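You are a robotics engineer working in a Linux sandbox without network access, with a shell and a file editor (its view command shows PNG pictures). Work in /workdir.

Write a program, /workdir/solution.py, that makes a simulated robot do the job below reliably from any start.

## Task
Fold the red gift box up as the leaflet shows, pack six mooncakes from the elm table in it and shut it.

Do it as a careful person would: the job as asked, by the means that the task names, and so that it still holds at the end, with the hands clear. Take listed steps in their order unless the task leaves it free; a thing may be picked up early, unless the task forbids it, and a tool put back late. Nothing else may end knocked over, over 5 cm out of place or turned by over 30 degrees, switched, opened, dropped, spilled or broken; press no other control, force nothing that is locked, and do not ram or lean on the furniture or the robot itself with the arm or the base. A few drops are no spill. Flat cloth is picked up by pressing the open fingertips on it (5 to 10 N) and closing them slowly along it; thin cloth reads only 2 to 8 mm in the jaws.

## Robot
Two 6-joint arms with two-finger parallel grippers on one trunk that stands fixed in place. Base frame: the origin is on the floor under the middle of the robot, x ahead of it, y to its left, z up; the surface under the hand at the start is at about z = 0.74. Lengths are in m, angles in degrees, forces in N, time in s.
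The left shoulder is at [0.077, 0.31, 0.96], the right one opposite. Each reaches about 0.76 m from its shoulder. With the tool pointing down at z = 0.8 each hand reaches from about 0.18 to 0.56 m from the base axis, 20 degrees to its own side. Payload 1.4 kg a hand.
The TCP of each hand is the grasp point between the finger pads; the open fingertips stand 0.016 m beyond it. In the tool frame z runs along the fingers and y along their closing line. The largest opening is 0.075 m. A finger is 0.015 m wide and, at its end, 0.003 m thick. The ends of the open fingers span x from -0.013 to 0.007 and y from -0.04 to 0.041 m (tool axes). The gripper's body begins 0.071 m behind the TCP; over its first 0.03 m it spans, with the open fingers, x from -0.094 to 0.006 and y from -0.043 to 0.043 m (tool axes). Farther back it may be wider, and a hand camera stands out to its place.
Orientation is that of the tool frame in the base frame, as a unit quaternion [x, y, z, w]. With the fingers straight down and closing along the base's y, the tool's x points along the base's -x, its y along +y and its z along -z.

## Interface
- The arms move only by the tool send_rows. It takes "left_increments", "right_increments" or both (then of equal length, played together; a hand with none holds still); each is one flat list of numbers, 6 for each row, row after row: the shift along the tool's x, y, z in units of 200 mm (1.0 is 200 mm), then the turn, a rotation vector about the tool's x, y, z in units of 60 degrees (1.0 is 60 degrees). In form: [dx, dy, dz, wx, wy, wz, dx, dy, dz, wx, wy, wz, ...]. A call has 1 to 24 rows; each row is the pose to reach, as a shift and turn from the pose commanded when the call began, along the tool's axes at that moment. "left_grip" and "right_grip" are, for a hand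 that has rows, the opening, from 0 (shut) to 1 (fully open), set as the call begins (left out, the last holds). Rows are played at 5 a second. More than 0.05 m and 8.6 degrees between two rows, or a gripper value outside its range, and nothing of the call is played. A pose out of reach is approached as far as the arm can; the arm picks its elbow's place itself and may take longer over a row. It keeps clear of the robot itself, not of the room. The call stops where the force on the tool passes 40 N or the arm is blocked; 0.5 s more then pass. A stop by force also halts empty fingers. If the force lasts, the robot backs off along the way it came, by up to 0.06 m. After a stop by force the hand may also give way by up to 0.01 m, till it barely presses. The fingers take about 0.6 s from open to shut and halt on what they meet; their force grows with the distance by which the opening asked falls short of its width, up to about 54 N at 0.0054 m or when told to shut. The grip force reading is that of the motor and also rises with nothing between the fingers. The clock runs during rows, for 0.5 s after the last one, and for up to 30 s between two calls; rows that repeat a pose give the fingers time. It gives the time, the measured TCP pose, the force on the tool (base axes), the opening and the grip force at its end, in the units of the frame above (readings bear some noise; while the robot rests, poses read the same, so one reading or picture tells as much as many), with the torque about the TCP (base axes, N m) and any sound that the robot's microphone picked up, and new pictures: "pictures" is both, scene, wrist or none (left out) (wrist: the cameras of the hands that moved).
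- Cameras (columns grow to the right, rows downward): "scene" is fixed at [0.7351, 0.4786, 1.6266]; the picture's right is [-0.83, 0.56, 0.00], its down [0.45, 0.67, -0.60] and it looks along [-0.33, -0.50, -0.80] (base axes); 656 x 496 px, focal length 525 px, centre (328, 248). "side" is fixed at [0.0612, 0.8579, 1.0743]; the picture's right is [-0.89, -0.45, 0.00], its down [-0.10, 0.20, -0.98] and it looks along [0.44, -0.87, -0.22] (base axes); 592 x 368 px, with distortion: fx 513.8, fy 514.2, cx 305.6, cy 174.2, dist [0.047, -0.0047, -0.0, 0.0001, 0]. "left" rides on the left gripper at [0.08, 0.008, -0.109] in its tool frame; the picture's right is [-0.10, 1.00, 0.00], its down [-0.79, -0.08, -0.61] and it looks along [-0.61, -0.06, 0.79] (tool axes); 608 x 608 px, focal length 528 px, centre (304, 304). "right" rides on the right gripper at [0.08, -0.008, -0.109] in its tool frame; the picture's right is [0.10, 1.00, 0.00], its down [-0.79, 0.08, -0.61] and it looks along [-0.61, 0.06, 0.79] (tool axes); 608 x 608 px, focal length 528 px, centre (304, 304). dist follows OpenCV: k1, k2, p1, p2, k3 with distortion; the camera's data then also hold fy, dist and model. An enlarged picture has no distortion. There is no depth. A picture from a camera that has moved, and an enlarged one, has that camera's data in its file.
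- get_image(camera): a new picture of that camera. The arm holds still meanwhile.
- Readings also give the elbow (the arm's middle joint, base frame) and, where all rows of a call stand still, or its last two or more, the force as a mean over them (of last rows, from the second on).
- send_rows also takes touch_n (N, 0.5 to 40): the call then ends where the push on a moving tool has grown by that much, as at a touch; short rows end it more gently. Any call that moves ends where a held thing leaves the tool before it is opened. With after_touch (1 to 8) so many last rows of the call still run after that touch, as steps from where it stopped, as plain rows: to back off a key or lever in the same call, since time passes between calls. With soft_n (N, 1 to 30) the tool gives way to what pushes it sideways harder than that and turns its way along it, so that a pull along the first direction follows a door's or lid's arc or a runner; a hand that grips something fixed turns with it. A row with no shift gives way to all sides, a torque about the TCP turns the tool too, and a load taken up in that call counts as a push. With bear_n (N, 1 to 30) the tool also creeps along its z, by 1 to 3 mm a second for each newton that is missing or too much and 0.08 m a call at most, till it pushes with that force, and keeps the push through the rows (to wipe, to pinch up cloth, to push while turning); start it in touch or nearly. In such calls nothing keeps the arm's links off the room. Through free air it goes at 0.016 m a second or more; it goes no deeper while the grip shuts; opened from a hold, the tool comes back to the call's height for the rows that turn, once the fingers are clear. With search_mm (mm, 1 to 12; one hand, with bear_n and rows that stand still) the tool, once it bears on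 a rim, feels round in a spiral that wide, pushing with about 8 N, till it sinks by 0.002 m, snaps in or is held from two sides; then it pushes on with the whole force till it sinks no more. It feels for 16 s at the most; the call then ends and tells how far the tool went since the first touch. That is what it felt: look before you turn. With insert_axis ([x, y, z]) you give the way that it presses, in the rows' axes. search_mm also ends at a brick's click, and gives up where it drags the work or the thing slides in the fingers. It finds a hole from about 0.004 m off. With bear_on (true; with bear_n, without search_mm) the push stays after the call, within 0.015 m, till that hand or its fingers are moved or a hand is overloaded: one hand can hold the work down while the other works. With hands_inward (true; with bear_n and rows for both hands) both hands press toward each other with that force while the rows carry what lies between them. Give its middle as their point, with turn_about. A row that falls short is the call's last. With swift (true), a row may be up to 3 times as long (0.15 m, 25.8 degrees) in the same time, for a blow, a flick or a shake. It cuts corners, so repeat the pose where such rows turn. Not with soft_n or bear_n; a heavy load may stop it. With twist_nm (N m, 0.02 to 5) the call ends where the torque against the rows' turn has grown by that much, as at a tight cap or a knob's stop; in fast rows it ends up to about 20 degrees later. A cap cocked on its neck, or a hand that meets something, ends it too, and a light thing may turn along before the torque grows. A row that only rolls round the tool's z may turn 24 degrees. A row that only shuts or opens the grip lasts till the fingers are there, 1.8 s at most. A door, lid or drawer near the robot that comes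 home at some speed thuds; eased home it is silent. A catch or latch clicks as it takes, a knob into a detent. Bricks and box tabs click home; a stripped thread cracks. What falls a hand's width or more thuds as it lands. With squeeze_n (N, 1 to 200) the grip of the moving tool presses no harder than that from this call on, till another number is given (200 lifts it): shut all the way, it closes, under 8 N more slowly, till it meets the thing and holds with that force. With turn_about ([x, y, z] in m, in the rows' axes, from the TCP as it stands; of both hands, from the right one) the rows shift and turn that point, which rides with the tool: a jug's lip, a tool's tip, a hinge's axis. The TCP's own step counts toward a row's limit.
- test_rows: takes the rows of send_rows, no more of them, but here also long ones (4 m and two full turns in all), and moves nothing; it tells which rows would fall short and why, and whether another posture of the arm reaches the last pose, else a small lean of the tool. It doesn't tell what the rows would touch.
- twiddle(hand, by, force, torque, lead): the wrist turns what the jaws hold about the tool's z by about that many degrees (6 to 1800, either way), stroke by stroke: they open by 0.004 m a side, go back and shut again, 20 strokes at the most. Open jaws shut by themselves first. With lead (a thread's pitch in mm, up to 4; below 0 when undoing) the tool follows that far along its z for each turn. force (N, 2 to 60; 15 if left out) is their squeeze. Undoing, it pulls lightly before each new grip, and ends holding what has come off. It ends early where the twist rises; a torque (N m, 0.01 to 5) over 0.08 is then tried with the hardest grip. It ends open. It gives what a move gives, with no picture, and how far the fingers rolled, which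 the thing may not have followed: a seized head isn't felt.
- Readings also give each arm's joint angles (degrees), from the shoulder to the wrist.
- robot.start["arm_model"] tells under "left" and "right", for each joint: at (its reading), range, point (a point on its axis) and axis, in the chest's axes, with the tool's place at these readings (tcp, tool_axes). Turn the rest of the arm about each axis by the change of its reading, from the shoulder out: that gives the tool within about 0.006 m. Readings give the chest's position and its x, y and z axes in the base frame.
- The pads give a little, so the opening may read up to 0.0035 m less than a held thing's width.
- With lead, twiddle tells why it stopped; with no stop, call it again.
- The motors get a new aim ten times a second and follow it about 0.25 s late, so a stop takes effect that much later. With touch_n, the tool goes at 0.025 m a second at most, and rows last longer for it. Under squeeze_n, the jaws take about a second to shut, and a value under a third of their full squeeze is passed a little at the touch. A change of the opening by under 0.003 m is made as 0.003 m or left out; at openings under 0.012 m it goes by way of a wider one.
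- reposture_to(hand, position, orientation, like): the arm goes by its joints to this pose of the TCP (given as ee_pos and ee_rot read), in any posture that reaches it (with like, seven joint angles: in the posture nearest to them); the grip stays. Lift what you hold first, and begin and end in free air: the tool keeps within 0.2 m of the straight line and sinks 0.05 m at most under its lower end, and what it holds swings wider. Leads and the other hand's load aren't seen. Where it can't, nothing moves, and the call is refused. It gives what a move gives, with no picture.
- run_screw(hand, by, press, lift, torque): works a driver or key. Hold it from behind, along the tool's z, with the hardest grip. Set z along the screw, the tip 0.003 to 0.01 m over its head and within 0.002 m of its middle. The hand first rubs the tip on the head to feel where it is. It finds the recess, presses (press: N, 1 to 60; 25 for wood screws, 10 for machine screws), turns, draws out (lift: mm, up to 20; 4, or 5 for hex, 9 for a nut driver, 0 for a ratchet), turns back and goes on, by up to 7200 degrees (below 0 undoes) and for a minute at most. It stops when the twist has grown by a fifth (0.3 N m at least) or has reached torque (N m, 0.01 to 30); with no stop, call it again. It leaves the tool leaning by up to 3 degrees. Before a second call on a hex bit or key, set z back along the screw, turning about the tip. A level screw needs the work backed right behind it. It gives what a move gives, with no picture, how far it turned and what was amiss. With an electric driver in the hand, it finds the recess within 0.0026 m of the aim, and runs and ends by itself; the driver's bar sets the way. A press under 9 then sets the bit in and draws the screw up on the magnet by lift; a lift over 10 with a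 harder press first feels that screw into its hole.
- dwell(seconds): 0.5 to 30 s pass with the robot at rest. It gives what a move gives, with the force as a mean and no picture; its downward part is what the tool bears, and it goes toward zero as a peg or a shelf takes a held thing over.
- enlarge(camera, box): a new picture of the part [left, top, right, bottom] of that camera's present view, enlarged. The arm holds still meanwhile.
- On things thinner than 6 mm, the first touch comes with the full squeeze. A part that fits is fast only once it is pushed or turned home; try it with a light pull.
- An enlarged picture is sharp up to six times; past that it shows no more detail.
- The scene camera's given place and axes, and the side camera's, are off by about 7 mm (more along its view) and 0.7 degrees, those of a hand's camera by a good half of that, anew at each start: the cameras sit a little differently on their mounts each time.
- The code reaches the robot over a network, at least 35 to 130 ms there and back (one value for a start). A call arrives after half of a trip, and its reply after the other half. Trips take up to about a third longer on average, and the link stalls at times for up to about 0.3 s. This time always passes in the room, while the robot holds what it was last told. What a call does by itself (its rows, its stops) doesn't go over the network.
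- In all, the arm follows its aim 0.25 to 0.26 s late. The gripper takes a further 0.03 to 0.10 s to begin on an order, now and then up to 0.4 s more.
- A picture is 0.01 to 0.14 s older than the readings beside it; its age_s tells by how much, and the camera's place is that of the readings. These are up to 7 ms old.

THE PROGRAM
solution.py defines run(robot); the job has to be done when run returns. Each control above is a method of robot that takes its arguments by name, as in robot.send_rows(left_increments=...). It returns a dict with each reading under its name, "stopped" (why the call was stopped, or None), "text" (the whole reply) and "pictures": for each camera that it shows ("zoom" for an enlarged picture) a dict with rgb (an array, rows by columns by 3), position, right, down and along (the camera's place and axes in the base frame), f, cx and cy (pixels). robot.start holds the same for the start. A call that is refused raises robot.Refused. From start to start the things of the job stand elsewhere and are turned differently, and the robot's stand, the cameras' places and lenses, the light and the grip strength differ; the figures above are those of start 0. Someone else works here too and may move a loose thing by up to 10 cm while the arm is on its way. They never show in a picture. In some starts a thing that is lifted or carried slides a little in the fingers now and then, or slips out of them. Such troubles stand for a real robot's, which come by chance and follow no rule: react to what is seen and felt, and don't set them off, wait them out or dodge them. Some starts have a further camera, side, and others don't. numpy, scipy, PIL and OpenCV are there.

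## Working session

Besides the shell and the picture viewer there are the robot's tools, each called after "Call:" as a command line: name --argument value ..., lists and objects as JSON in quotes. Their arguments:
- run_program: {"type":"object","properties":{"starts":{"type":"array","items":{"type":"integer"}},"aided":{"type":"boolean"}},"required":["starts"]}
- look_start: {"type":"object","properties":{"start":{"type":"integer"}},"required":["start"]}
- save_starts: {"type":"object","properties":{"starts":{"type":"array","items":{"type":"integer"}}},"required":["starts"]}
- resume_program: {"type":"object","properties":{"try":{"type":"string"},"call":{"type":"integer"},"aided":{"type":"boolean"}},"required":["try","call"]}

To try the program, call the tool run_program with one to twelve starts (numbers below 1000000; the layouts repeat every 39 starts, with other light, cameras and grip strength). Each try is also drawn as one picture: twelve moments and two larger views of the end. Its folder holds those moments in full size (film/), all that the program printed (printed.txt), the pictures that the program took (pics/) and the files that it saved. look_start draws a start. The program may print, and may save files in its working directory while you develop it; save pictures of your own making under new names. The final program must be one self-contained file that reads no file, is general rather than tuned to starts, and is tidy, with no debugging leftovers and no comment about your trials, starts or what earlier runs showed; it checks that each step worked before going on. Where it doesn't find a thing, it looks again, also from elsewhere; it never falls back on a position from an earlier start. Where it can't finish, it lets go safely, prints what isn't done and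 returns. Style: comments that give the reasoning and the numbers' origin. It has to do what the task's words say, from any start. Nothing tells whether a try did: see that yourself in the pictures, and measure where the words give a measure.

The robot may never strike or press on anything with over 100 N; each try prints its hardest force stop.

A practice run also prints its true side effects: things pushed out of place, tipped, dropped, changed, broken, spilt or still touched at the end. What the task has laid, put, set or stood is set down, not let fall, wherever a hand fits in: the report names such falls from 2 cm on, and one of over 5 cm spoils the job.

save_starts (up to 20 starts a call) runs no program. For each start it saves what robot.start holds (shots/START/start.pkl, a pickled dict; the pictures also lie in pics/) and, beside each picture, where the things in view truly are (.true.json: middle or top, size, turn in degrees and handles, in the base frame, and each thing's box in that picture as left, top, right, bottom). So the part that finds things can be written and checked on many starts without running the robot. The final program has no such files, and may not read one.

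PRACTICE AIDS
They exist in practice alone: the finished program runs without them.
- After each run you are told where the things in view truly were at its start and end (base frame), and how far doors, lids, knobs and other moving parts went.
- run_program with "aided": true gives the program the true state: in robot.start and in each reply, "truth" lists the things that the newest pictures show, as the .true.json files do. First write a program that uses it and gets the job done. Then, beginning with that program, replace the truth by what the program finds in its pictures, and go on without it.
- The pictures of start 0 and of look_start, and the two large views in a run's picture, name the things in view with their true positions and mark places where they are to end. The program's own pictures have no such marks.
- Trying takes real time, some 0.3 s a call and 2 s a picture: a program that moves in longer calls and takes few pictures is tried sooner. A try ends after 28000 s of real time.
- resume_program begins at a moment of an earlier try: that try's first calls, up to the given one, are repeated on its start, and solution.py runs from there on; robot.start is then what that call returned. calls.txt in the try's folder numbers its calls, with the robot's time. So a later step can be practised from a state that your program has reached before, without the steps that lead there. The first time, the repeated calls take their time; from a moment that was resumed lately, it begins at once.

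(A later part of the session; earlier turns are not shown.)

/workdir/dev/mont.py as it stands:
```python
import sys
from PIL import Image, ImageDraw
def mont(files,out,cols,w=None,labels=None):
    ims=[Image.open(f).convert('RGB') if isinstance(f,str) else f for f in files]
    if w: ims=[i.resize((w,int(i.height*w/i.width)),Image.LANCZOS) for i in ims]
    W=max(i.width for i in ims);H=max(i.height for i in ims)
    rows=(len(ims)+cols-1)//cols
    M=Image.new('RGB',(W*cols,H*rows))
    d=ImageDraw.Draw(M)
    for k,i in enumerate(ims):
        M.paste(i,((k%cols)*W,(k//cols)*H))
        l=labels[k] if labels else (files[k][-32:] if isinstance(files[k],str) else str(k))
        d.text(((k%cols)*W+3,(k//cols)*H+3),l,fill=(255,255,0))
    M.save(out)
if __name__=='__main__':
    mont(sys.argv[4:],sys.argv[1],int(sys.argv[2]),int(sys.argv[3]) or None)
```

Call:
run_program --starts '[32,23,35,29,13,37]' --aided true

```text
start 32: the program ran to its end; ended at 106 s after 43 calls; force stops 0; side effects: none; picture: runs/046_start32/film.png
truly, at the start (base frame, m): red gift box middle [0.422, 0.037, 0.741], turned -179.0 degrees; mooncake middle [0.487, -0.297, 0.753], turned -10.0 degrees; red gift box inside top [0.422, 0.035, 0.743], turned -179.0 degrees; mooncake middle [0.638, -0.2, 0.753], turned 44.0 degrees; mooncake middle [0.501, 0.286, 0.753], turned -73.0 degrees; mooncake middle [0.642, 0.145, 0.753], turned 20.0 degrees; mooncake middle [0.407, -0.313, 0.753], turned -39.0 degrees; mooncake middle [0.353, 0.274, 0.753], turned -104.0 degrees; red gift box right lid wing middle [0.317, -0.152, 0.741], turned to 0.0 degrees (shut 90.0, open 0.0); red gift box right back ear middle [0.306, -0.059, 0.741], turned to 0.0 degrees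 (shut 90.0, open 0.0); red gift box lid middle [0.425, -0.147, 0.741], turned to 0.0 degrees (shut 90.0, open 0.0); red gift box back wall middle [0.423, -0.058, 0.741], turned to -0.0 degrees (shut 90.0, open 0.0); red gift box right side middle [0.305, 0.035, 0.741], turned to 0.0 degrees (shut 90.0, open 0.0); red gift box lid flap middle [0.426, -0.233, 0.741], turned to 0.0 degrees (shut 90.0, open 0.0); green lead middle [0.393, 0.445, 0.742]; wide green plug middle [0.372, 0.559, 0.744], turned -107.0 degrees
truly, at the end (base frame, m): red gift box middle [0.396, 0.009, 0.742], turned -165.0 degrees; mooncake middle [0.487, -0.297, 0.753], turned -10.0 degrees; red gift box inside top [0.396, 0.007, 0.743], turned -165.0 degrees; mooncake middle [0.638, -0.2, 0.753], turned 44.0 degrees; mooncake middle [0.501, 0.286, 0.753], turned -73.0 degrees; mooncake middle [0.642, 0.145, 0.753], turned 20.0 degrees; mooncake middle [0.407, -0.313, 0.753], turned -39.0 degrees; mooncake middle [0.353, 0.274, 0.753], turned -104.0 degrees; red gift box right side middle [0.282, -0.02, 0.742], turned to 0.2 degrees (shut 90.0, open 0.0); red gift box left front ear middle [0.484, 0.132, 0.742], turned to 1.0 degrees (shut 90.0, open 0.0); red gift box right back ear middle [0.306, -0.111, 0.742], turned to 0.2 degrees (shut 90.0, open 0.0); red gift box left side middle [0.509, 0.039, 0.742], turned to 0.0 degrees (shut 90.0, open 0.0); red gift box back wall middle [0.419, -0.083, 0.742], turned to 0.0 degrees (shut 90.0, open 0.0); red gift box front wall middle [0.372, 0.101, 0.742], turned to 0.6 degrees (shut 90.0, open 0.0); red gift box wall top middle [0.366, 0.124, 0.742], turned to 0.9 degrees (shut 90.0, open 0.0); red gift box right front ear middle [0.258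, 0.073, 0.742], turned to 0.5 degrees (shut 90.0, open 0.0)
truly, parts that move: red gift box right lid wing turns from 90 (shut) to 0 (open) degrees: 0 at the start, 0 to 0 on the way, -0 at the end; red gift box right back ear turns from 90 (shut) to 0 (open) degrees: 0 at the start, 0 to 0.2 on the way, 0.2 at the end; red gift box lid turns from 90 (shut) to 0 (open) degrees: 0 at the start, 0 to 0 on the way, 0 at the end; red gift box back wall turns from 90 (shut) to 0 (open) degrees: -0 at the start, -0.8 to -0 on the way, 0 at the end; red gift box right side turns from 90 (shut) to 0 (open) degrees: 0 at the start, 0 to 0.2 on the way, 0.2 at the end; red gift box lid flap turns from 90 (shut) to 0 (open) degrees: 0 at the start, 0 to 0 on the way, 0 at the end; red gift box right front ear turns from 90 (shut) to 0 (open) degrees: 0 at the start, 0 to 0.5 on the way, 0.5 at the end; red gift box front wall turns from 90 (shut) to 0 (open) degrees: -0 at the start, -0 to 0.8 on the way, 0.6 at the end

start 23: the program ran to its end; ended at 109 s after 43 calls; force stops 0; side effects: none; picture: runs/046_start23/film.png
truly, at the start (base frame, m): red gift box middle [0.395, 0.015, 0.741], turned -178.0 degrees; mooncake middle [0.535, 0.204, 0.753], turned 13.0 degrees; red gift box inside top [0.395, 0.014, 0.743], turned -178.0 degrees; mooncake middle [0.427, -0.329, 0.753], turned -3.0 degrees; mooncake middle [0.36, 0.245, 0.753], turned -59.0 degrees; mooncake middle [0.456, 0.286, 0.753], turned -50.0 degrees; mooncake middle [0.345, -0.336, 0.753], turned -62.0 degrees; mooncake middle [0.599, -0.279, 0.753], turned 54.0 degrees; red gift box right lid wing middle [0.294, -0.175, 0.741], turned to 0.0 degrees (shut 90.0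, open 0.0); red gift box right back ear middle [0.281, -0.082, 0.741], turned to 0.0 degrees (shut 90.0, open 0.0); red gift box lid middle [0.401, -0.169, 0.741], turned to 0.0 degrees (shut 90.0, open 0.0); red gift box right front ear middle [0.276, 0.108, 0.741], turned to 0.0 degrees (shut 90.0, open 0.0); red gift box back wall middle [0.398, -0.08, 0.741], turned to -0.0 degrees (shut 90.0, open 0.0); red gift box right side middle [0.278, 0.012, 0.741], turned to 0.0 degrees (shut 90.0, open 0.0); red gift box lid flap middle [0.403, -0.254, 0.741], turned to 0.0 degrees (shut 90.0, open 0.0); red gift box front wall middle [0.393, 0.11, 0.741], turned to -0.0 degrees (shut 90.0, open 0.0)
truly, at the end (base frame, m): red gift box middle [0.376, -0.015, 0.742], turned -163.0 degrees; mooncake middle [0.535, 0.204, 0.753], turned 13.0 degrees; red gift box inside top [0.376, -0.017, 0.743], turned -163.0 degrees; mooncake middle [0.427, -0.329, 0.753], turned -3.0 degrees; mooncake middle [0.36, 0.245, 0.753], turned -59.0 degrees; mooncake middle [0.456, 0.286, 0.753], turned -50.0 degrees; mooncake middle [0.345, -0.336, 0.753], turned -62.0 degrees; mooncake middle [0.599, -0.279, 0.753], turned 54.0 degrees; red gift box right side middle [0.263, -0.049, 0.742], turned to 0.1 degrees (shut 90.0, open 0.0); red gift box left front ear middle [0.46, 0.111, 0.742], turned to 1.0 degrees (shut 90.0, open 0.0); red gift box right back ear middle [0.291, -0.139, 0.742], turned to 1.3 degrees (shut 90.0, open 0.0); red gift box left side middle [0.488, 0.018, 0.742], turned to 0.0 degrees (shut 90.0, open 0.0); red gift box front wall middle [0.348, 0.075, 0.742], turned to 0.6 degrees (shut 90.0, open 0.0); red gift box back wall middle [0.403, -0.106, 0.742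], turned to -0.0 degrees (shut 90.0, open 0.0); red gift box right front ear middle [0.236, 0.043, 0.742], turned to 0.9 degrees (shut 90.0, open 0.0); red gift box wall top middle [0.341, 0.098, 0.742], turned to 0.3 degrees (shut 90.0, open 0.0)
truly, parts that move: red gift box right lid wing turns from 90 (shut) to 0 (open) degrees: 0 at the start, 0 to 0 on the way, -0 at the end; red gift box right back ear turns from 90 (shut) to 0 (open) degrees: 0 at the start, 0 to 1.3 on the way, 1.3 at the end; red gift box lid turns from 90 (shut) to 0 (open) degrees: 0 at the start, 0 to 0 on the way, 0 at the end; red gift box right front ear turns from 90 (shut) to 0 (open) degrees: 0 at the start, 0 to 1 on the way, 0.9 at the end; red gift box back wall turns from 90 (shut) to 0 (open) degrees: -0 at the start, -0.8 to -0 on the way, -0 at the end; red gift box right side turns from 90 (shut) to 0 (open) degrees: 0 at the start, 0 to 0.1 on the way, 0.1 at the end; red gift box lid flap turns from 90 (shut) to 0 (open) degrees: 0 at the start, 0 to 0 on the way, 0 at the end; red gift box front wall turns from 90 (shut) to 0 (open) degrees: -0 at the start, -0 to 0.9 on the way, 0.6 at the end

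start 35: the program ran to its end; ended at 108 s after 43 calls; force stops 0; side effects: none; picture: runs/046_start35/film.png
truly, at the start (base frame, m): red gift box middle [0.393, -0.033, 0.741], turned 178.0 degrees; mooncake middle [0.403, 0.214, 0.753], turned -48.0 degrees; red gift box inside top [0.393, -0.035, 0.743], turned 178.0 degrees; mooncake middle [0.507, -0.387, 0.753], turned 57.0 degrees; mooncake middle [0.426, -0.385, 0.753], turned -23.0 degrees; mooncake middle [0.323, -0.387, 0.753], turned -72.0 degrees; mooncake middle [0.512, 0.265, 0.753], turned 8.0 degrees; mooncake middle [0.283, 0.226, 0.753], turned -116.0 degrees; red gift box right back ear middle [0.273, -0.123, 0.741], turned to 0.0 degrees (shut 90.0, open 0.0); red gift box right lid wing middle [0.279, -0.216, 0.741], turned to 0.0 degrees (shut 90.0, open 0.0); red gift box right front ear middle [0.28, 0.068, 0.741], turned to 0.0 degrees (shut 90.0, open 0.0); red gift box back wall middle [0.39, -0.128, 0.741], turned to -0.0 degrees (shut 90.0, open 0.0); red gift box lid middle [0.387, -0.217, 0.741], turned to 0.0 degrees (shut 90.0, open 0.0); red gift box right side middle [0.276, -0.029, 0.741], turned to 0.0 degrees (shut 90.0, open 0.0); red gift box wall top middle [0.398, 0.086, 0.741], turned to -0.0 degrees (shut 90.0, open 0.0); red gift box front wall middle [0.397, 0.062, 0.741], turned to -0.0 degrees (shut 90.0, open 0.0)
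truly, at the end (base frame, m): red gift box middle [0.392, -0.039, 0.742], turned 173.0 degrees; mooncake middle [0.403, 0.214, 0.753], turned -48.0 degrees; red gift box inside top [0.392, -0.041, 0.743], turned 173.0 degrees; mooncake middle [0.507, -0.387, 0.753], turned 57.0 degrees; mooncake middle [0.426, -0.385, 0.753], turned -23.0 degrees; mooncake middle [0.323, -0.387, 0.753], turned -72.0 degrees; mooncake middle [0.512, 0.265, 0.753], turned 8.0 degrees; mooncake middle [0.283, 0.226, 0.753], turned -116.0 degrees; red gift box right front ear middle [0.288, 0.07, 0.742], turned to 0.3 degrees (shut 90.0, open 0.0); red gift box left back ear middle [0.497, -0.147, 0.742], turned to -0.1 degrees (shut 90.0, open 0.0); red gift box right side middle [0.276, -0.025, 0.742], turned to 0.0 degrees (shut 90.0, open 0.0); red gift box left side middle [0.509, -0.053, 0.742], turned to 1.1 degrees (shut 90.0, open 0.0); red gift box front wall middle [0.404, 0.055, 0.742], turned to 0.0 degrees (shut 90.0, open 0.0); red gift box wall top middle [0.407, 0.079, 0.742], turned to -0.0 degrees (shut 90.0, open 0.0); red gift box back wall middle [0.381, -0.133, 0.742], turned to -0.0 degrees (shut 90.0, open 0.0); red gift box inner wall middle [0.409, 0.102, 0.742], turned to -0.0 degrees (shut 90.0, open 0.0)
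truly, parts that move: red gift box right back ear turns from 90 (shut) to 0 (open) degrees: 0 at the start, 0 to 0 on the way, 0 at the end; red gift box right lid wing turns from 90 (shut) to 0 (open) degrees: 0 at the start, 0 to 0 on the way, 0 at the end; red gift box right front ear turns from 90 (shut) to 0 (open) degrees: 0 at the start, 0 to 0.3 on the way, 0.3 at the end; red gift box back wall turns from 90 (shut) to 0 (open) degrees: -0 at the start, -0.1 to -0 on the way, -0 at the end; red gift box lid turns from 90 (shut) to 0 (open) degrees: 0 at the start, 0 to 0 on the way, -0 at the end; red gift box right side turns from 90 (shut) to 0 (open) degrees: 0 at the start, -0.1 to 0 on the way, 0 at the end; red gift box wall top turns from 90 (shut) to 0 (open) degrees: -0 at the start, -0 to -0 on the way, -0 at the end; red gift box front wall turns from 90 (shut) to 0 (open) degrees: -0 at the start, -0 to -0 on the way, 0 at the end

start 29: the program ran to its end; ended at 104 s after 43 calls; force stops 0; side effects: none; picture: runs/046_start29/film.png
truly, at the start (base frame, m): red gift box middle [0.413, -0.005, 0.741], turned 156.0 degrees; mooncake middle [0.39, -0.395, 0.753], turned -100.0 degrees; red gift box inside top [0.413, -0.006, 0.743], turned 156.0 degrees; mooncake middle [0.487, 0.242, 0.753], turned -75.0 degrees; mooncake middle [0.574, 0.269, 0.753], turned -26.0 degrees; mooncake middle [0.56, -0.355, 0.753], turned 53.0 degrees; mooncake middle [0.318, 0.215, 0.753], turned -86.0 degrees; mooncake middle [0.463, -0.315, 0.753], turned -4.0 degrees; red gift box lid middle [0.339, -0.173, 0.741], turned to -0.0 degrees (shut 90.0, open 0.0); red gift box right lid wing middle [0.239, -0.133, 0.741], turned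 to 0.0 degrees (shut 90.0, open 0.0); wide green plug middle [0.372, 0.509, 0.744], turned -107.0 degrees; red gift box back wall middle [0.375, -0.092, 0.741], turned to -0.0 degrees (shut 90.0, open 0.0); red gift box right back ear middle [0.268, -0.044, 0.741], turned to 0.0 degrees (shut 90.0, open 0.0); green lead middle [0.393, 0.395, 0.742]; red gift box lid flap middle [0.305, -0.251, 0.741], turned to 0.0 degrees (shut 90.0, open 0.0); small green plug middle [0.414, 0.507, 0.744], turned 88.0 degrees
truly, at the end (base frame, m): red gift box middle [0.407, 0.014, 0.742], turned 138.0 degrees; mooncake middle [0.39, -0.395, 0.753], turned -100.0 degrees; red gift box inside top [0.406, 0.013, 0.743], turned 138.0 degrees; mooncake middle [0.487, 0.242, 0.753], turned -75.0 degrees; mooncake middle [0.574, 0.269, 0.753], turned -26.0 degrees; mooncake middle [0.56, -0.355, 0.753], turned 53.0 degrees; mooncake middle [0.318, 0.215, 0.753], turned -86.0 degrees; mooncake middle [0.463, -0.315, 0.753], turned -4.0 degrees; red gift box right side middle [0.32, 0.093, 0.742], turned to 0.0 degrees (shut 90.0, open 0.0); red gift box left back ear middle [0.43, -0.134, 0.742], turned to 0.0 degrees (shut 90.0, open 0.0); red gift box left side middle [0.493, -0.065, 0.742], turned to 0.1 degrees (shut 90.0, open 0.0); red gift box right front ear middle [0.385, 0.164, 0.742], turned to 0.0 degrees (shut 90.0, open 0.0); red gift box right back ear middle [0.257, 0.023, 0.742], turned to 0.0 degrees (shut 90.0, open 0.0); red gift box back wall middle [0.343, -0.056, 0.742], turned to -0.0 degrees (shut 90.0, open 0.0); red gift box left lid wing middle [0.36, -0.197, 0.742], turned to 0.0 degrees (shut 90.0, open 0.0); red gift box front wall middle [0.471, 0.084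, 0.741], turned to -0.0 degrees (shut 90.0, open 0.0)
truly, parts that move: red gift box lid turns from 90 (shut) to 0 (open) degrees: -0 at the start, -0 to -0 on the way, 0 at the end; red gift box right lid wing turns from 90 (shut) to 0 (open) degrees: 0 at the start, 0 to 0 on the way, 0 at the end; red gift box back wall turns from 90 (shut) to 0 (open) degrees: -0 at the start, -0 to -0 on the way, -0 at the end; red gift box right back ear turns from 90 (shut) to 0 (open) degrees: 0 at the start, 0 to 0 on the way, 0 at the end; red gift box lid flap turns from 90 (shut) to 0 (open) degrees: 0 at the start, 0 to 0 on the way, 0 at the end; red gift box left lid wing turns from 90 (shut) to 0 (open) degrees: 0 at the start, 0 to 0 on the way, 0 at the end; red gift box front wall turns from 90 (shut) to 0 (open) degrees: -0 at the start, -0 to -0 on the way, -0 at the end; red gift box wall top turns from 90 (shut) to 0 (open) degrees: -0 at the start, -0 to -0 on the way, 0 at the end

start 13: the program ran to its end; ended at 103 s after 43 calls; force stops 0; side effects: none; picture: runs/046_start13/film.png
truly, at the start (base frame, m): red gift box middle [0.387, 0.036, 0.741], turned 153.0 degrees; mooncake middle [0.437, -0.297, 0.753], turned -40.0 degrees; red gift box inside top [0.386, 0.035, 0.743], turned 153.0 degrees; mooncake middle [0.35, -0.314, 0.753], turned -53.0 degrees; mooncake middle [0.346, 0.26, 0.753], turned -115.0 degrees; mooncake middle [0.484, -0.183, 0.753], turned 34.0 degrees; mooncake middle [0.54, 0.268, 0.753], turned 12.0 degrees; mooncake middle [0.457, 0.3, 0.753], turned -28.0 degrees; red gift box right side middle [0.282, 0.088, 0.741], turned to 0.0 degrees (shut 90.0, open 0.0); red gift box right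 front ear middle [0.325, 0.175, 0.741], turned to 0.0 degrees (shut 90.0, open 0.0); red gift box front wall middle [0.429, 0.121, 0.741], turned to -0.0 degrees (shut 90.0, open 0.0); red gift box wall top middle [0.44, 0.142, 0.741], turned to -0.0 degrees (shut 90.0, open 0.0); red gift box right back ear middle [0.24, 0.004, 0.741], turned to 0.0 degrees (shut 90.0, open 0.0); red gift box inner wall middle [0.45, 0.163, 0.741], turned to 0.0 degrees (shut 90.0, open 0.0); red gift box back wall middle [0.345, -0.049, 0.741], turned to -0.0 degrees (shut 90.0, open 0.0); red gift box right lid wing middle [0.207, -0.083, 0.741], turned to 0.0 degrees (shut 90.0, open 0.0)
truly, at the end (base frame, m): red gift box middle [0.364, 0.052, 0.742], turned 145.0 degrees; mooncake middle [0.437, -0.297, 0.753], turned -40.0 degrees; red gift box inside top [0.363, 0.051, 0.743], turned 145.0 degrees; mooncake middle [0.35, -0.314, 0.753], turned -53.0 degrees; mooncake middle [0.346, 0.26, 0.753], turned -115.0 degrees; mooncake middle [0.484, -0.183, 0.753], turned 34.0 degrees; mooncake middle [0.54, 0.268, 0.753], turned 12.0 degrees; mooncake middle [0.457, 0.3, 0.753], turned -28.0 degrees; red gift box left back ear middle [0.407, -0.091, 0.742], turned to 0.0 degrees (shut 90.0, open 0.0); red gift box right side middle [0.268, 0.119, 0.742], turned to -0.1 degrees (shut 90.0, open 0.0); red gift box left side middle [0.461, -0.014, 0.742], turned to 0.6 degrees (shut 90.0, open 0.0); red gift box back wall middle [0.311, -0.026, 0.742], turned to -0.0 degrees (shut 90.0, open 0.0); red gift box right back ear middle [0.215, 0.042, 0.742], turned to 0.7 degrees (shut 90.0, open 0.0); red gift box right front ear middle [0.323, 0.198, 0.742], turned to 0.0 degrees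 (shut 90.0, open 0.0); red gift box left lid wing middle [0.346, -0.163, 0.742], turned to 0.7 degrees (shut 90.0, open 0.0); red gift box front wall middle [0.418, 0.13, 0.742], turned to 0.0 degrees (shut 90.0, open 0.0)
truly, parts that move: red gift box right side turns from 90 (shut) to 0 (open) degrees: 0 at the start, -0.1 to 0 on the way, -0.1 at the end; red gift box right front ear turns from 90 (shut) to 0 (open) degrees: 0 at the start, 0 to 0 on the way, 0 at the end; red gift box front wall turns from 90 (shut) to 0 (open) degrees: -0 at the start, -0.2 to -0 on the way, 0 at the end; red gift box wall top turns from 90 (shut) to 0 (open) degrees: -0 at the start, -0 to -0 on the way, 0 at the end; red gift box right back ear turns from 90 (shut) to 0 (open) degrees: 0 at the start, 0 to 0.7 on the way, 0.7 at the end; red gift box inner wall turns from 90 (shut) to 0 (open) degrees: 0 at the start, 0 to 0 on the way, 0 at the end; red gift box back wall turns from 90 (shut) to 0 (open) degrees: -0 at the start, -0.5 to -0 on the way, -0 at the end; red gift box right lid wing turns from 90 (shut) to 0 (open) degrees: 0 at the start, 0 to 0 on the way, 0 at the end

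start 37: the program ran to its end; ended at 108 s after 43 calls; force stops 0; side effects: none; picture: runs/046_start37/film.png
truly, at the start (base frame, m): red gift box middle [0.417, 0.031, 0.741], turned -157.0 degrees; mooncake middle [0.37, -0.323, 0.753], turned -76.0 degrees; red gift box inside top [0.418, 0.029, 0.743], turned -157.0 degrees; mooncake middle [0.421, 0.315, 0.753], turned -20.0 degrees; mooncake middle [0.582, 0.298, 0.753], turned 25.0 degrees; mooncake middle [0.553, -0.317, 0.753], turned 40.0 degrees; mooncake middle [0.453, -0.32, 0.753], turned -25.0 degrees; mooncake middle [0.319, 0.246, 0.753], turned -77.0 degrees; wide green plug middle [0.322, 0.559, 0.744], turned -107.0 degrees; small green plug middle [0.364, 0.557, 0.744], turned 88.0 degrees; red gift box right back ear middle [0.347, -0.101, 0.741], turned to 0.0 degrees (shut 90.0, open 0.0); wide yellow plug middle [0.402, 0.559, 0.744], turned -21.0 degrees; green lead middle [0.343, 0.445, 0.742]; red gift box right lid wing middle [0.392, -0.183, 0.741], turned to 0.0 degrees (shut 90.0, open 0.0); red gift box right side middle [0.309, -0.015, 0.741], turned to 0.0 degrees (shut 90.0, open 0.0); small yellow plug middle [0.444, 0.557, 0.744], turned 83.0 degrees
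truly, at the end (base frame, m): red gift box middle [0.389, -0.017, 0.742], turned -141.0 degrees; mooncake middle [0.37, -0.323, 0.753], turned -76.0 degrees; red gift box inside top [0.39, -0.018, 0.743], turned -141.0 degrees; mooncake middle [0.421, 0.315, 0.753], turned -20.0 degrees; mooncake middle [0.582, 0.298, 0.753], turned 25.0 degrees; mooncake middle [0.553, -0.317, 0.753], turned 40.0 degrees; mooncake middle [0.453, -0.32, 0.753], turned -25.0 degrees; mooncake middle [0.319, 0.246, 0.753], turned -77.0 degrees; red gift box left side middle [0.48, 0.057, 0.742], turned to 0.0 degrees (shut 90.0, open 0.0); red gift box left front ear middle [0.42, 0.131, 0.742], turned to 0.3 degrees (shut 90.0, open 0.0); red gift box right side middle [0.298, -0.091, 0.742], turned to 0.0 degrees (shut 90.0, open 0.0); red gift box right back ear middle [0.357, -0.164, 0.742], turned to 1.3 degrees (shut 90.0, open 0.0); red gift box back wall middle [0.449, -0.091, 0.742], turned to 0.0 degrees (shut 90.0, open 0.0); red gift box front wall middle [0.33, 0.057, 0.742], turned to 0.0 degrees (shut 90.0, open 0.0); red gift box wall top middle [0.315, 0.075, 0.742], turned to 0.1 degrees (shut 90.0, open 0.0); red gift box right front ear middle [0.238, -0.015, 0.742], turned to 0.7 degrees (shut 90.0, open 0.0)
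truly, parts that move: red gift box right back ear turns from 90 (shut) to 0 (open) degrees: 0 at the start, 0 to 1.4 on the way, 1.3 at the end; red gift box right lid wing turns from 90 (shut) to 0 (open) degrees: 0 at the start, 0 to 0 on the way, -0 at the end; red gift box right side turns from 90 (shut) to 0 (open) degrees: 0 at the start, 0 to 0 on the way, 0 at the end; red gift box back wall turns from 90 (shut) to 0 (open) degrees: -0 at the start, -0.6 to -0 on the way, 0 at the end; red gift box lid turns from 90 (shut) to 0 (open) degrees: 0 at the start, 0 to 0 on the way, 0 at the end; red gift box inner wall turns from 90 (shut) to 0 (open) degrees: 0 at the start, 0 to 0 on the way, 0 at the end; red gift box front wall turns from 90 (shut) to 0 (open) degrees: -0 at the start, -0.1 to 0.1 on the way, 0 at the end; red gift box wall top turns from 90 (shut) to 0 (open) degrees: -0 at the start, -0 to 0.1 on the way, 0.1 at the end
```

```bash
cd /workdir; cat runs/046_start32/out.txt | cut -c1-200; tail -n 3 runs/046_*/out.txt | grep real; python3 dev/mont.py view/a.png 2 600 $(ls runs/046_start32/pics/*.png | grep -v /000_ | tail -n +7 | grep -E "zoom|right|left" | head -4)
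```

```text
3 left False (178, 0.16509770580746697) [-0.7, -0.0, -0.0, 0.5, 0.3, 1.2] [-2.5, 4.3, -3.1, 2.8, 5.3, -3.5]
4 left True (251, 0.1252495315770254) [-0.7, -0.1, -0.1, 0.7, 0.1, 1.5] [-1.0, 3.0, -1.3, 2.8, 5.3, 1.6]
5 left False (150, 0.15231540446176867) [-0.6, -0.1, -0.2, 0.9, 0.1, 1.5] [-1.3, 2.8, -1.3, 1.7, 6.7, 2.1]
7 right True (196, 0.2180526362644357) [0.1, -0.6, 0.0, 0.1, -0.7, -0.9] [-2.3, -0.3, -0.0, -3.5, 7.6, -7.3]
8 right False (171, 0.18941386235159868) [-0.0, -0.5, 0.0, 0.0, -0.7, -1.2] [-2.5, -0.2, 0.0, -2.6, 8.4, -7.3]
9 right True (117, 0.1635326968054273) [0.0, -0.5, 0.0, -0.0, -0.8, -1.2] [-2.5, -0.2, 0.2, -1.3, 8.8, -7.3]
10 checkpoint cal call 10
10 plan 0.9887 1.0071 right [(36, 14)] [-0.045, 35, -1] [(44, 6), -0.045, 35, -1] [-0.04, 20, -35, 90]
12 stop l err [4, 0, -4] F [2, 0, -8] w 0 46 box [0, 1] 0 (0, 0) 
14 landed r err [0, 1, 4] F [-2, -3, -11] w 70 0 box [0, 1] 0 (0, 0) 
15 touch r err [-3, 4, 4] F [-6, -3, -9] w 70 2 box [-3, 1] 0 (1, 0) 
16 lift r err [-4, 9, -6] F [-2, 0, 2] w 60 1 box [-6, 3] 1 (23, 10) bw=-1
17 lift r err [-2, 7, -5] F [-3, -1, 0] w 50 1 box [-14, 2] 1 (52, 22) bw=-1
18 lift r err [2, 9, -10] F [-3, 0, 0] w 41 1 box [-26, 2] 2 (74, 33) bw=-1
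20 pinch r err [0, 2, 3] F [-1, -1, -2] w 0 40 box [-6, 16] 7 (1, 0) fw=1 lfe=1 wt=1
22 lowered r err [7, 6, -6] F [0, -1, -2] w 0 39 box [-6, 16] 7 (1, 0) lfe=1
23 sync [0.428, 0.022] -172 fw=1 wt=1 lfe=1
25 landed l err [-1, -2, -1] F [1, 0, -6] w 70 0 box [0, 0] 0 (1, 0) fw=1 lfe=1 wt=1
26 touch l err [-1, -1, 0] F [4, 0, -4] w 70 2 box [0, 0] 0 (1, 0) fw=1 lfe=1 wt=1
27 lift l err [35, -5, -13] F [0, 0, 1] w 60 0 box [35, 7] 7 (1, 0) fw=1 lfe=1 wt=1
28 lift l err [31, -4, -14] F [0, 0, 1] w 50 0 box [35, 7] 7 (1, 0) fw=1 lfe=1 wt=1
29 lift l err [27, -8, -15] F [0, 0, 0] w 40 0 box [35, 7] 7 (1, 0) fw=1 lfe=1 wt=1
31 pinch l err [0, 1, 3] F [0, 0, -1] w 0 42 box [35, 7] 7 (1, 0) fw=1 lfe=1 wt=1
33 lowered l err [1, 1, 1] F [0, 0, 0] w 0 42 box [35, 7] 7 (1, 0) fw=1 lfe=1
34 sync [0.394, 0.01] -165 fw=1 wt=1 lfe=1
37 over l err [5, -3, -5] F [-2, 1, -4] w 0 42 box [-1, 1] 0 (1, 0) fw=1 iw=1 lfe=1 wt=1
43 sync [0.396, 0.009] -165 fw=1 wt=1 iw=1 lfe=1
43 real 131 cpu 8
43 checkpoint end call 43
43 real 132 cpu 8
43 real 143 cpu 9
43 real 138 cpu 8
43 real 131 cpu 8
43 real 145 cpu 9
43 real 146 cpu 8
```

View /workdir/view/a.png

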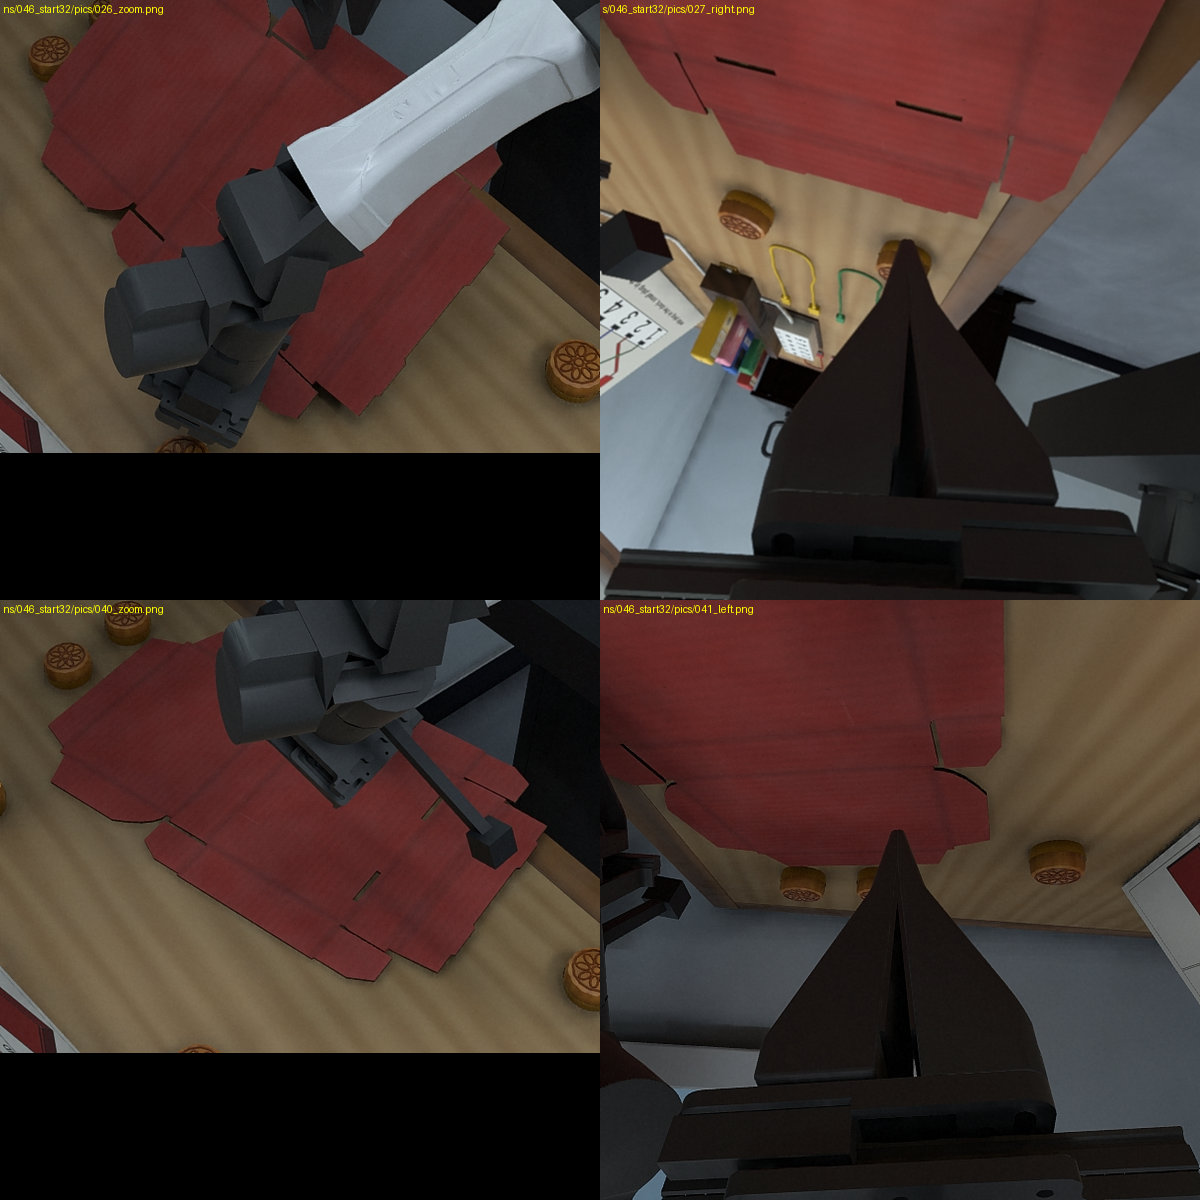

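```bash
cd /workdir; for s in 23 35 29 13 37; do echo == $s; sed -n '9,15p' runs/046_start$s/out.txt | cut -c1-100; done
```

```text
== 23
12 stop l err [1, 1, 1] F [2, 0, -9] w 0 41 box [-1, 0] 0 (0, 0) 
14 landed r err [-1, 2, 2] F [-2, -3, -11] w 70 0 box [-1, 0] 0 (0, 0) 
15 touch r err [-6, 7, 3] F [-5, -4, -10] w 70 0 box [-7, 0] 0 (1, 0) 
16 lift r err [-6, 8, -5] F [-2, 0, 2] w 60 1 box [-9, 1] 0 (24, 10) bw=-1
17 lift r err [-3, 7, -5] F [-2, 0, 0] w 50 1 box [-17, 0] 0 (52, 22) bw=-1
18 lift r err [1, 9, -8] F [-2, -1, 0] w 41 1 box [-29, 2] 1 (75, 33) bw=-1
20 pinch r err [-1, 1, 2] F [0, -1, -1] w 0 37 box [-12, 20] 9 (1, 0) fw=1 lfe=1 rbe=1
== 35
12 stop r err [8, 2, -9] F [2, 0, -7] w 0 46 box [0, 0] 1 (0, 0) 
14 landed l err [0, 0, 10] F [-5, 7, -19] w 70 0 box [0, 0] 1 (0, 0) 
15 touch l err [7, -2, 9] F [-10, 8, -19] w 70 2 box [0, 0] 1 (0, 0) 
16 lift l err [-26, 3, 9] F [0, -1, 1] w 60 0 box [-8, 0] -1 (1, 0) 
17 lift l err [-20, -1, 3] F [0, -1, 1] w 50 0 box [-8, 0] -1 (1, 0) 
18 lift l err [-14, -5, -3] F [0, -1, 1] w 40 0 box [-8, 0] -1 (1, 0) 
20 pinch l err [-1, 1, 3] F [0, 1, -1] w 0 42 box [-8, 0] -1 (1, 0) 
== 29
12 stop r err [2, -1, 4] F [2, 0, -10] w 0 43 box [1, 1] 0 (0, 0) 
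14 landed l err [0, -3, 3] F [-2, 2, -9] w 70 0 box [1, 1] 0 (0, 0) 
15 touch l err [-21, -4, 6] F [-3, 1, -4] w 70 0 box [-16, -16] -11 (1, 0) 
16 lift l err [-32, -2, 8] F [0, -1, 1] w 60 0 box [-17, -12] -15 (1, 0) 
17 lift l err [-25, -3, 4] F [1, -1, 1] w 50 0 box [-17, -12] -15 (1, 0) 
18 lift l err [-17, -5, -1] F [0, 0, 1] w 40 0 box [-17, -12] -15 (1, 0) 
20 pinch l err [-1, -1, 1] F [0, 1, -1] w 0 42 box [-17, -12] -15 (1, 0) 
== 13
12 stop r err [2, -1, 1] F [2, 0, -9] w 0 43 box [0, -1] -1 (0, 0) 
14 landed l err [0, -1, -1] F [-1, 0, -6] w 70 0 box [0, -1] -1 (0, 0) 
15 touch l err [-5, -5, 0] F [-4, 1, -5] w 70 2 box [-8, 1] -2 (1, 0) 
16 lift l err [-5, -5, -3] F [-3, 0, 1] w 60 1 box [-11, 1] -2 (27, 11) 
17 lift l err [-3, -6, -4] F [-3, 1, 0] w 51 1 box [-18, 0] -2 (54, 23) 
18 lift l err [0, -6, -6] F [-3, 1, -1] w 40 1 box [-32, 0] -2 (78, 34) 
20 pinch l err [0, 0, 1] F [0, 0, -1] w 0 43 box [-7, -9] -5 (1, 0) llw=1 ls=1 rbe=1
== 37
12 stop l err [2, 2, 29] F [-1, 3, -19] w 0 36 box [0, -1] 1 (0, 0) 
14 landed r err [0, 2, 1] F [-2, -1, -8] w 70 0 box [0, -1] 1 (0, 0) 
15 touch r err [7, 4, 1] F [-6, -2, -7] w 70 2 box [0, -1] 1 (0, 0) 
16 lift r err [-1, 6, -4] F [-3, -1, 1] w 60 2 box [-3, 2] 2 (25, 10) 
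17 lift r err [1, 7, -6] F [-3, -1, 0] w 51 1 box [-11, 1] 2 (52, 22) 
18 lift r err [5, 7, -7] F [-3, -1, -1] w 40 2 box [-23, 0] 2 (76, 33) bw=-1
20 pinch r err [0, 1, 1] F [0, 0, 0] w 0 39 box [1, 14] 7 (1, 0) rbe=1
```

```bash
cd /workdir; ls runs/046_start35/film | head -20; cat runs/046_start35/calls.txt | sed -n 10,17p | cut -c1-150; head -8 runs/046_start35/out.txt | cut -c1-150;  head -8 runs/046_start37/out.txt | cut -c1-150; python3 dev/mont.py view/a.png 2 600 runs/046_start35/pics/026_zoom.png runs/046_start37/pics/026_zoom.png
```

```text
00_0s.png
01_11s.png
02_19s.png
03_31s.png
04_47s.png
05_53s.png
06_63s.png
07_68s.png
08_80s.png
09_90s.png
10_103s.png
11_108s.png
10 30.6 s send_rows
11 39.5 s send_rows
12 42.3 s send_rows
13 47.0 s send_rows
14 49.2 s send_rows
15 51.2 s send_rows
16 53.0 s send_rows
17 54.6 s send_rows
3 left True (192, 0.19446180806139624) [-2.2, -1.9, 1.1, 2.4, -1.8, 0.8] [-5.2, 1.2, 15.8, -1.0, -19.9, 54.1]
4 left False (249, 0.2887904799908839) [-2.6, -1.5, 0.2, 3.2, -1.8, 0.9] [-3.7, 1.7, 15.7, 2.1, -30.3, 51.4]
5 left False (150, 0.2761643438763387) [-2.4, -1.6, 0.5, 3.0, -2.0, 0.8] [-3.8, 2.0, 15.7, 5.0, -30.1, 51.1]
7 right False (30, 1.2346200015040445) [0.9, 0.2, 0.1, 0.2, 0.8, -1.4] [-1.8, 0.8, 1.9, 1.8, 1.3, -8.5]
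8 right False (23, 0.9277031774391662) [1.2, 0.1, 0.1, -0.1, 0.7, -1.7] [-3.9, 0.1, -0.7, -1.2, 0.3, -9.9]
9 right False (29, 1.216972006441249) [1.0, -0.1, -0.1, 0.2, 1.1, -1.8] [-0.1, 1.7, 1.2, -1.8, 2.6, -10.9]
10 checkpoint cal call 10
10 plan 0.9885 1.1055 left [(36, 14)] [0.045, -35, 1] [(44, 6), 0.045, -35, 1] [0.04, 5, 0, -90]
3 left True (281, 0.19501661180577148) [-2.1, -3.8, 1.3, 3.4, -0.9, -0.1] [-2.3, -4.2, 26.0, -5.1, -10.9, 10.5]
4 left False (229, 0.2847260406035161) [-2.6, -3.7, 1.0, 3.6, -0.9, -0.6] [-2.0, -4.6, 25.9, -8.9, -12.8, 10.6]
5 left False (122, 0.2831607896167556) [-2.5, -3.8, 1.4, 3.4, -1.5, -0.7] [-2.4, -3.8, 25.9, -2.2, -10.1, 10.7]
7 right False (201, 0.2435852944288624) [0.3, -0.1, 0.0, 0.2, -0.2, -1.6] [-6.1, -0.3, -6.9, 0.1, 6.1, -4.2]
8 right False (247, 0.21955776929567422) [-0.1, 0.3, -0.2, 0.0, -0.5, -2.2] [-5.8, -3.1, -10.0, -3.7, 10.4, -4.7]
9 right True (121, 0.19094753738268477) [-0.6, -0.2, -0.1, 0.7, -0.6, -2.7] [-3.0, -2.5, -4.4, -5.6, 11.1, -3.2]
10 checkpoint cal call 10
10 plan 0.9844 1.1619 right [(36, 14)] [-0.045, 35, -1] [(44, 6), -0.045, 35, -1] [-0.04, 20, -35, 0]Traceback (most recent call last):
  File "/workdir/dev/mont.py", line 16, in <module>
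    mont(sys.argv[4:],sys.argv[1],int(sys.argv[2]),int(sys.argv[3]) or None)
    ~~~~^^^^^^^^^^^^^^^^^^^^^^^^^^^^^^^^^^^^^^^^^^^^^^^^^^^^^^^^^^^^^^^^^^^^
  File "/workdir/dev/mont.py", line 4, in mont
    ims=[Image.open(f).convert('RGB') if isinstance(f,str) else f for f in files]
         ~~~~~~~~~~^^^
    fp = builtins.open(filename, "rb")
FileNotFoundError: [Errno 2] No such file or directory: 'runs/046_start35/pics/026_zoom.png'
```

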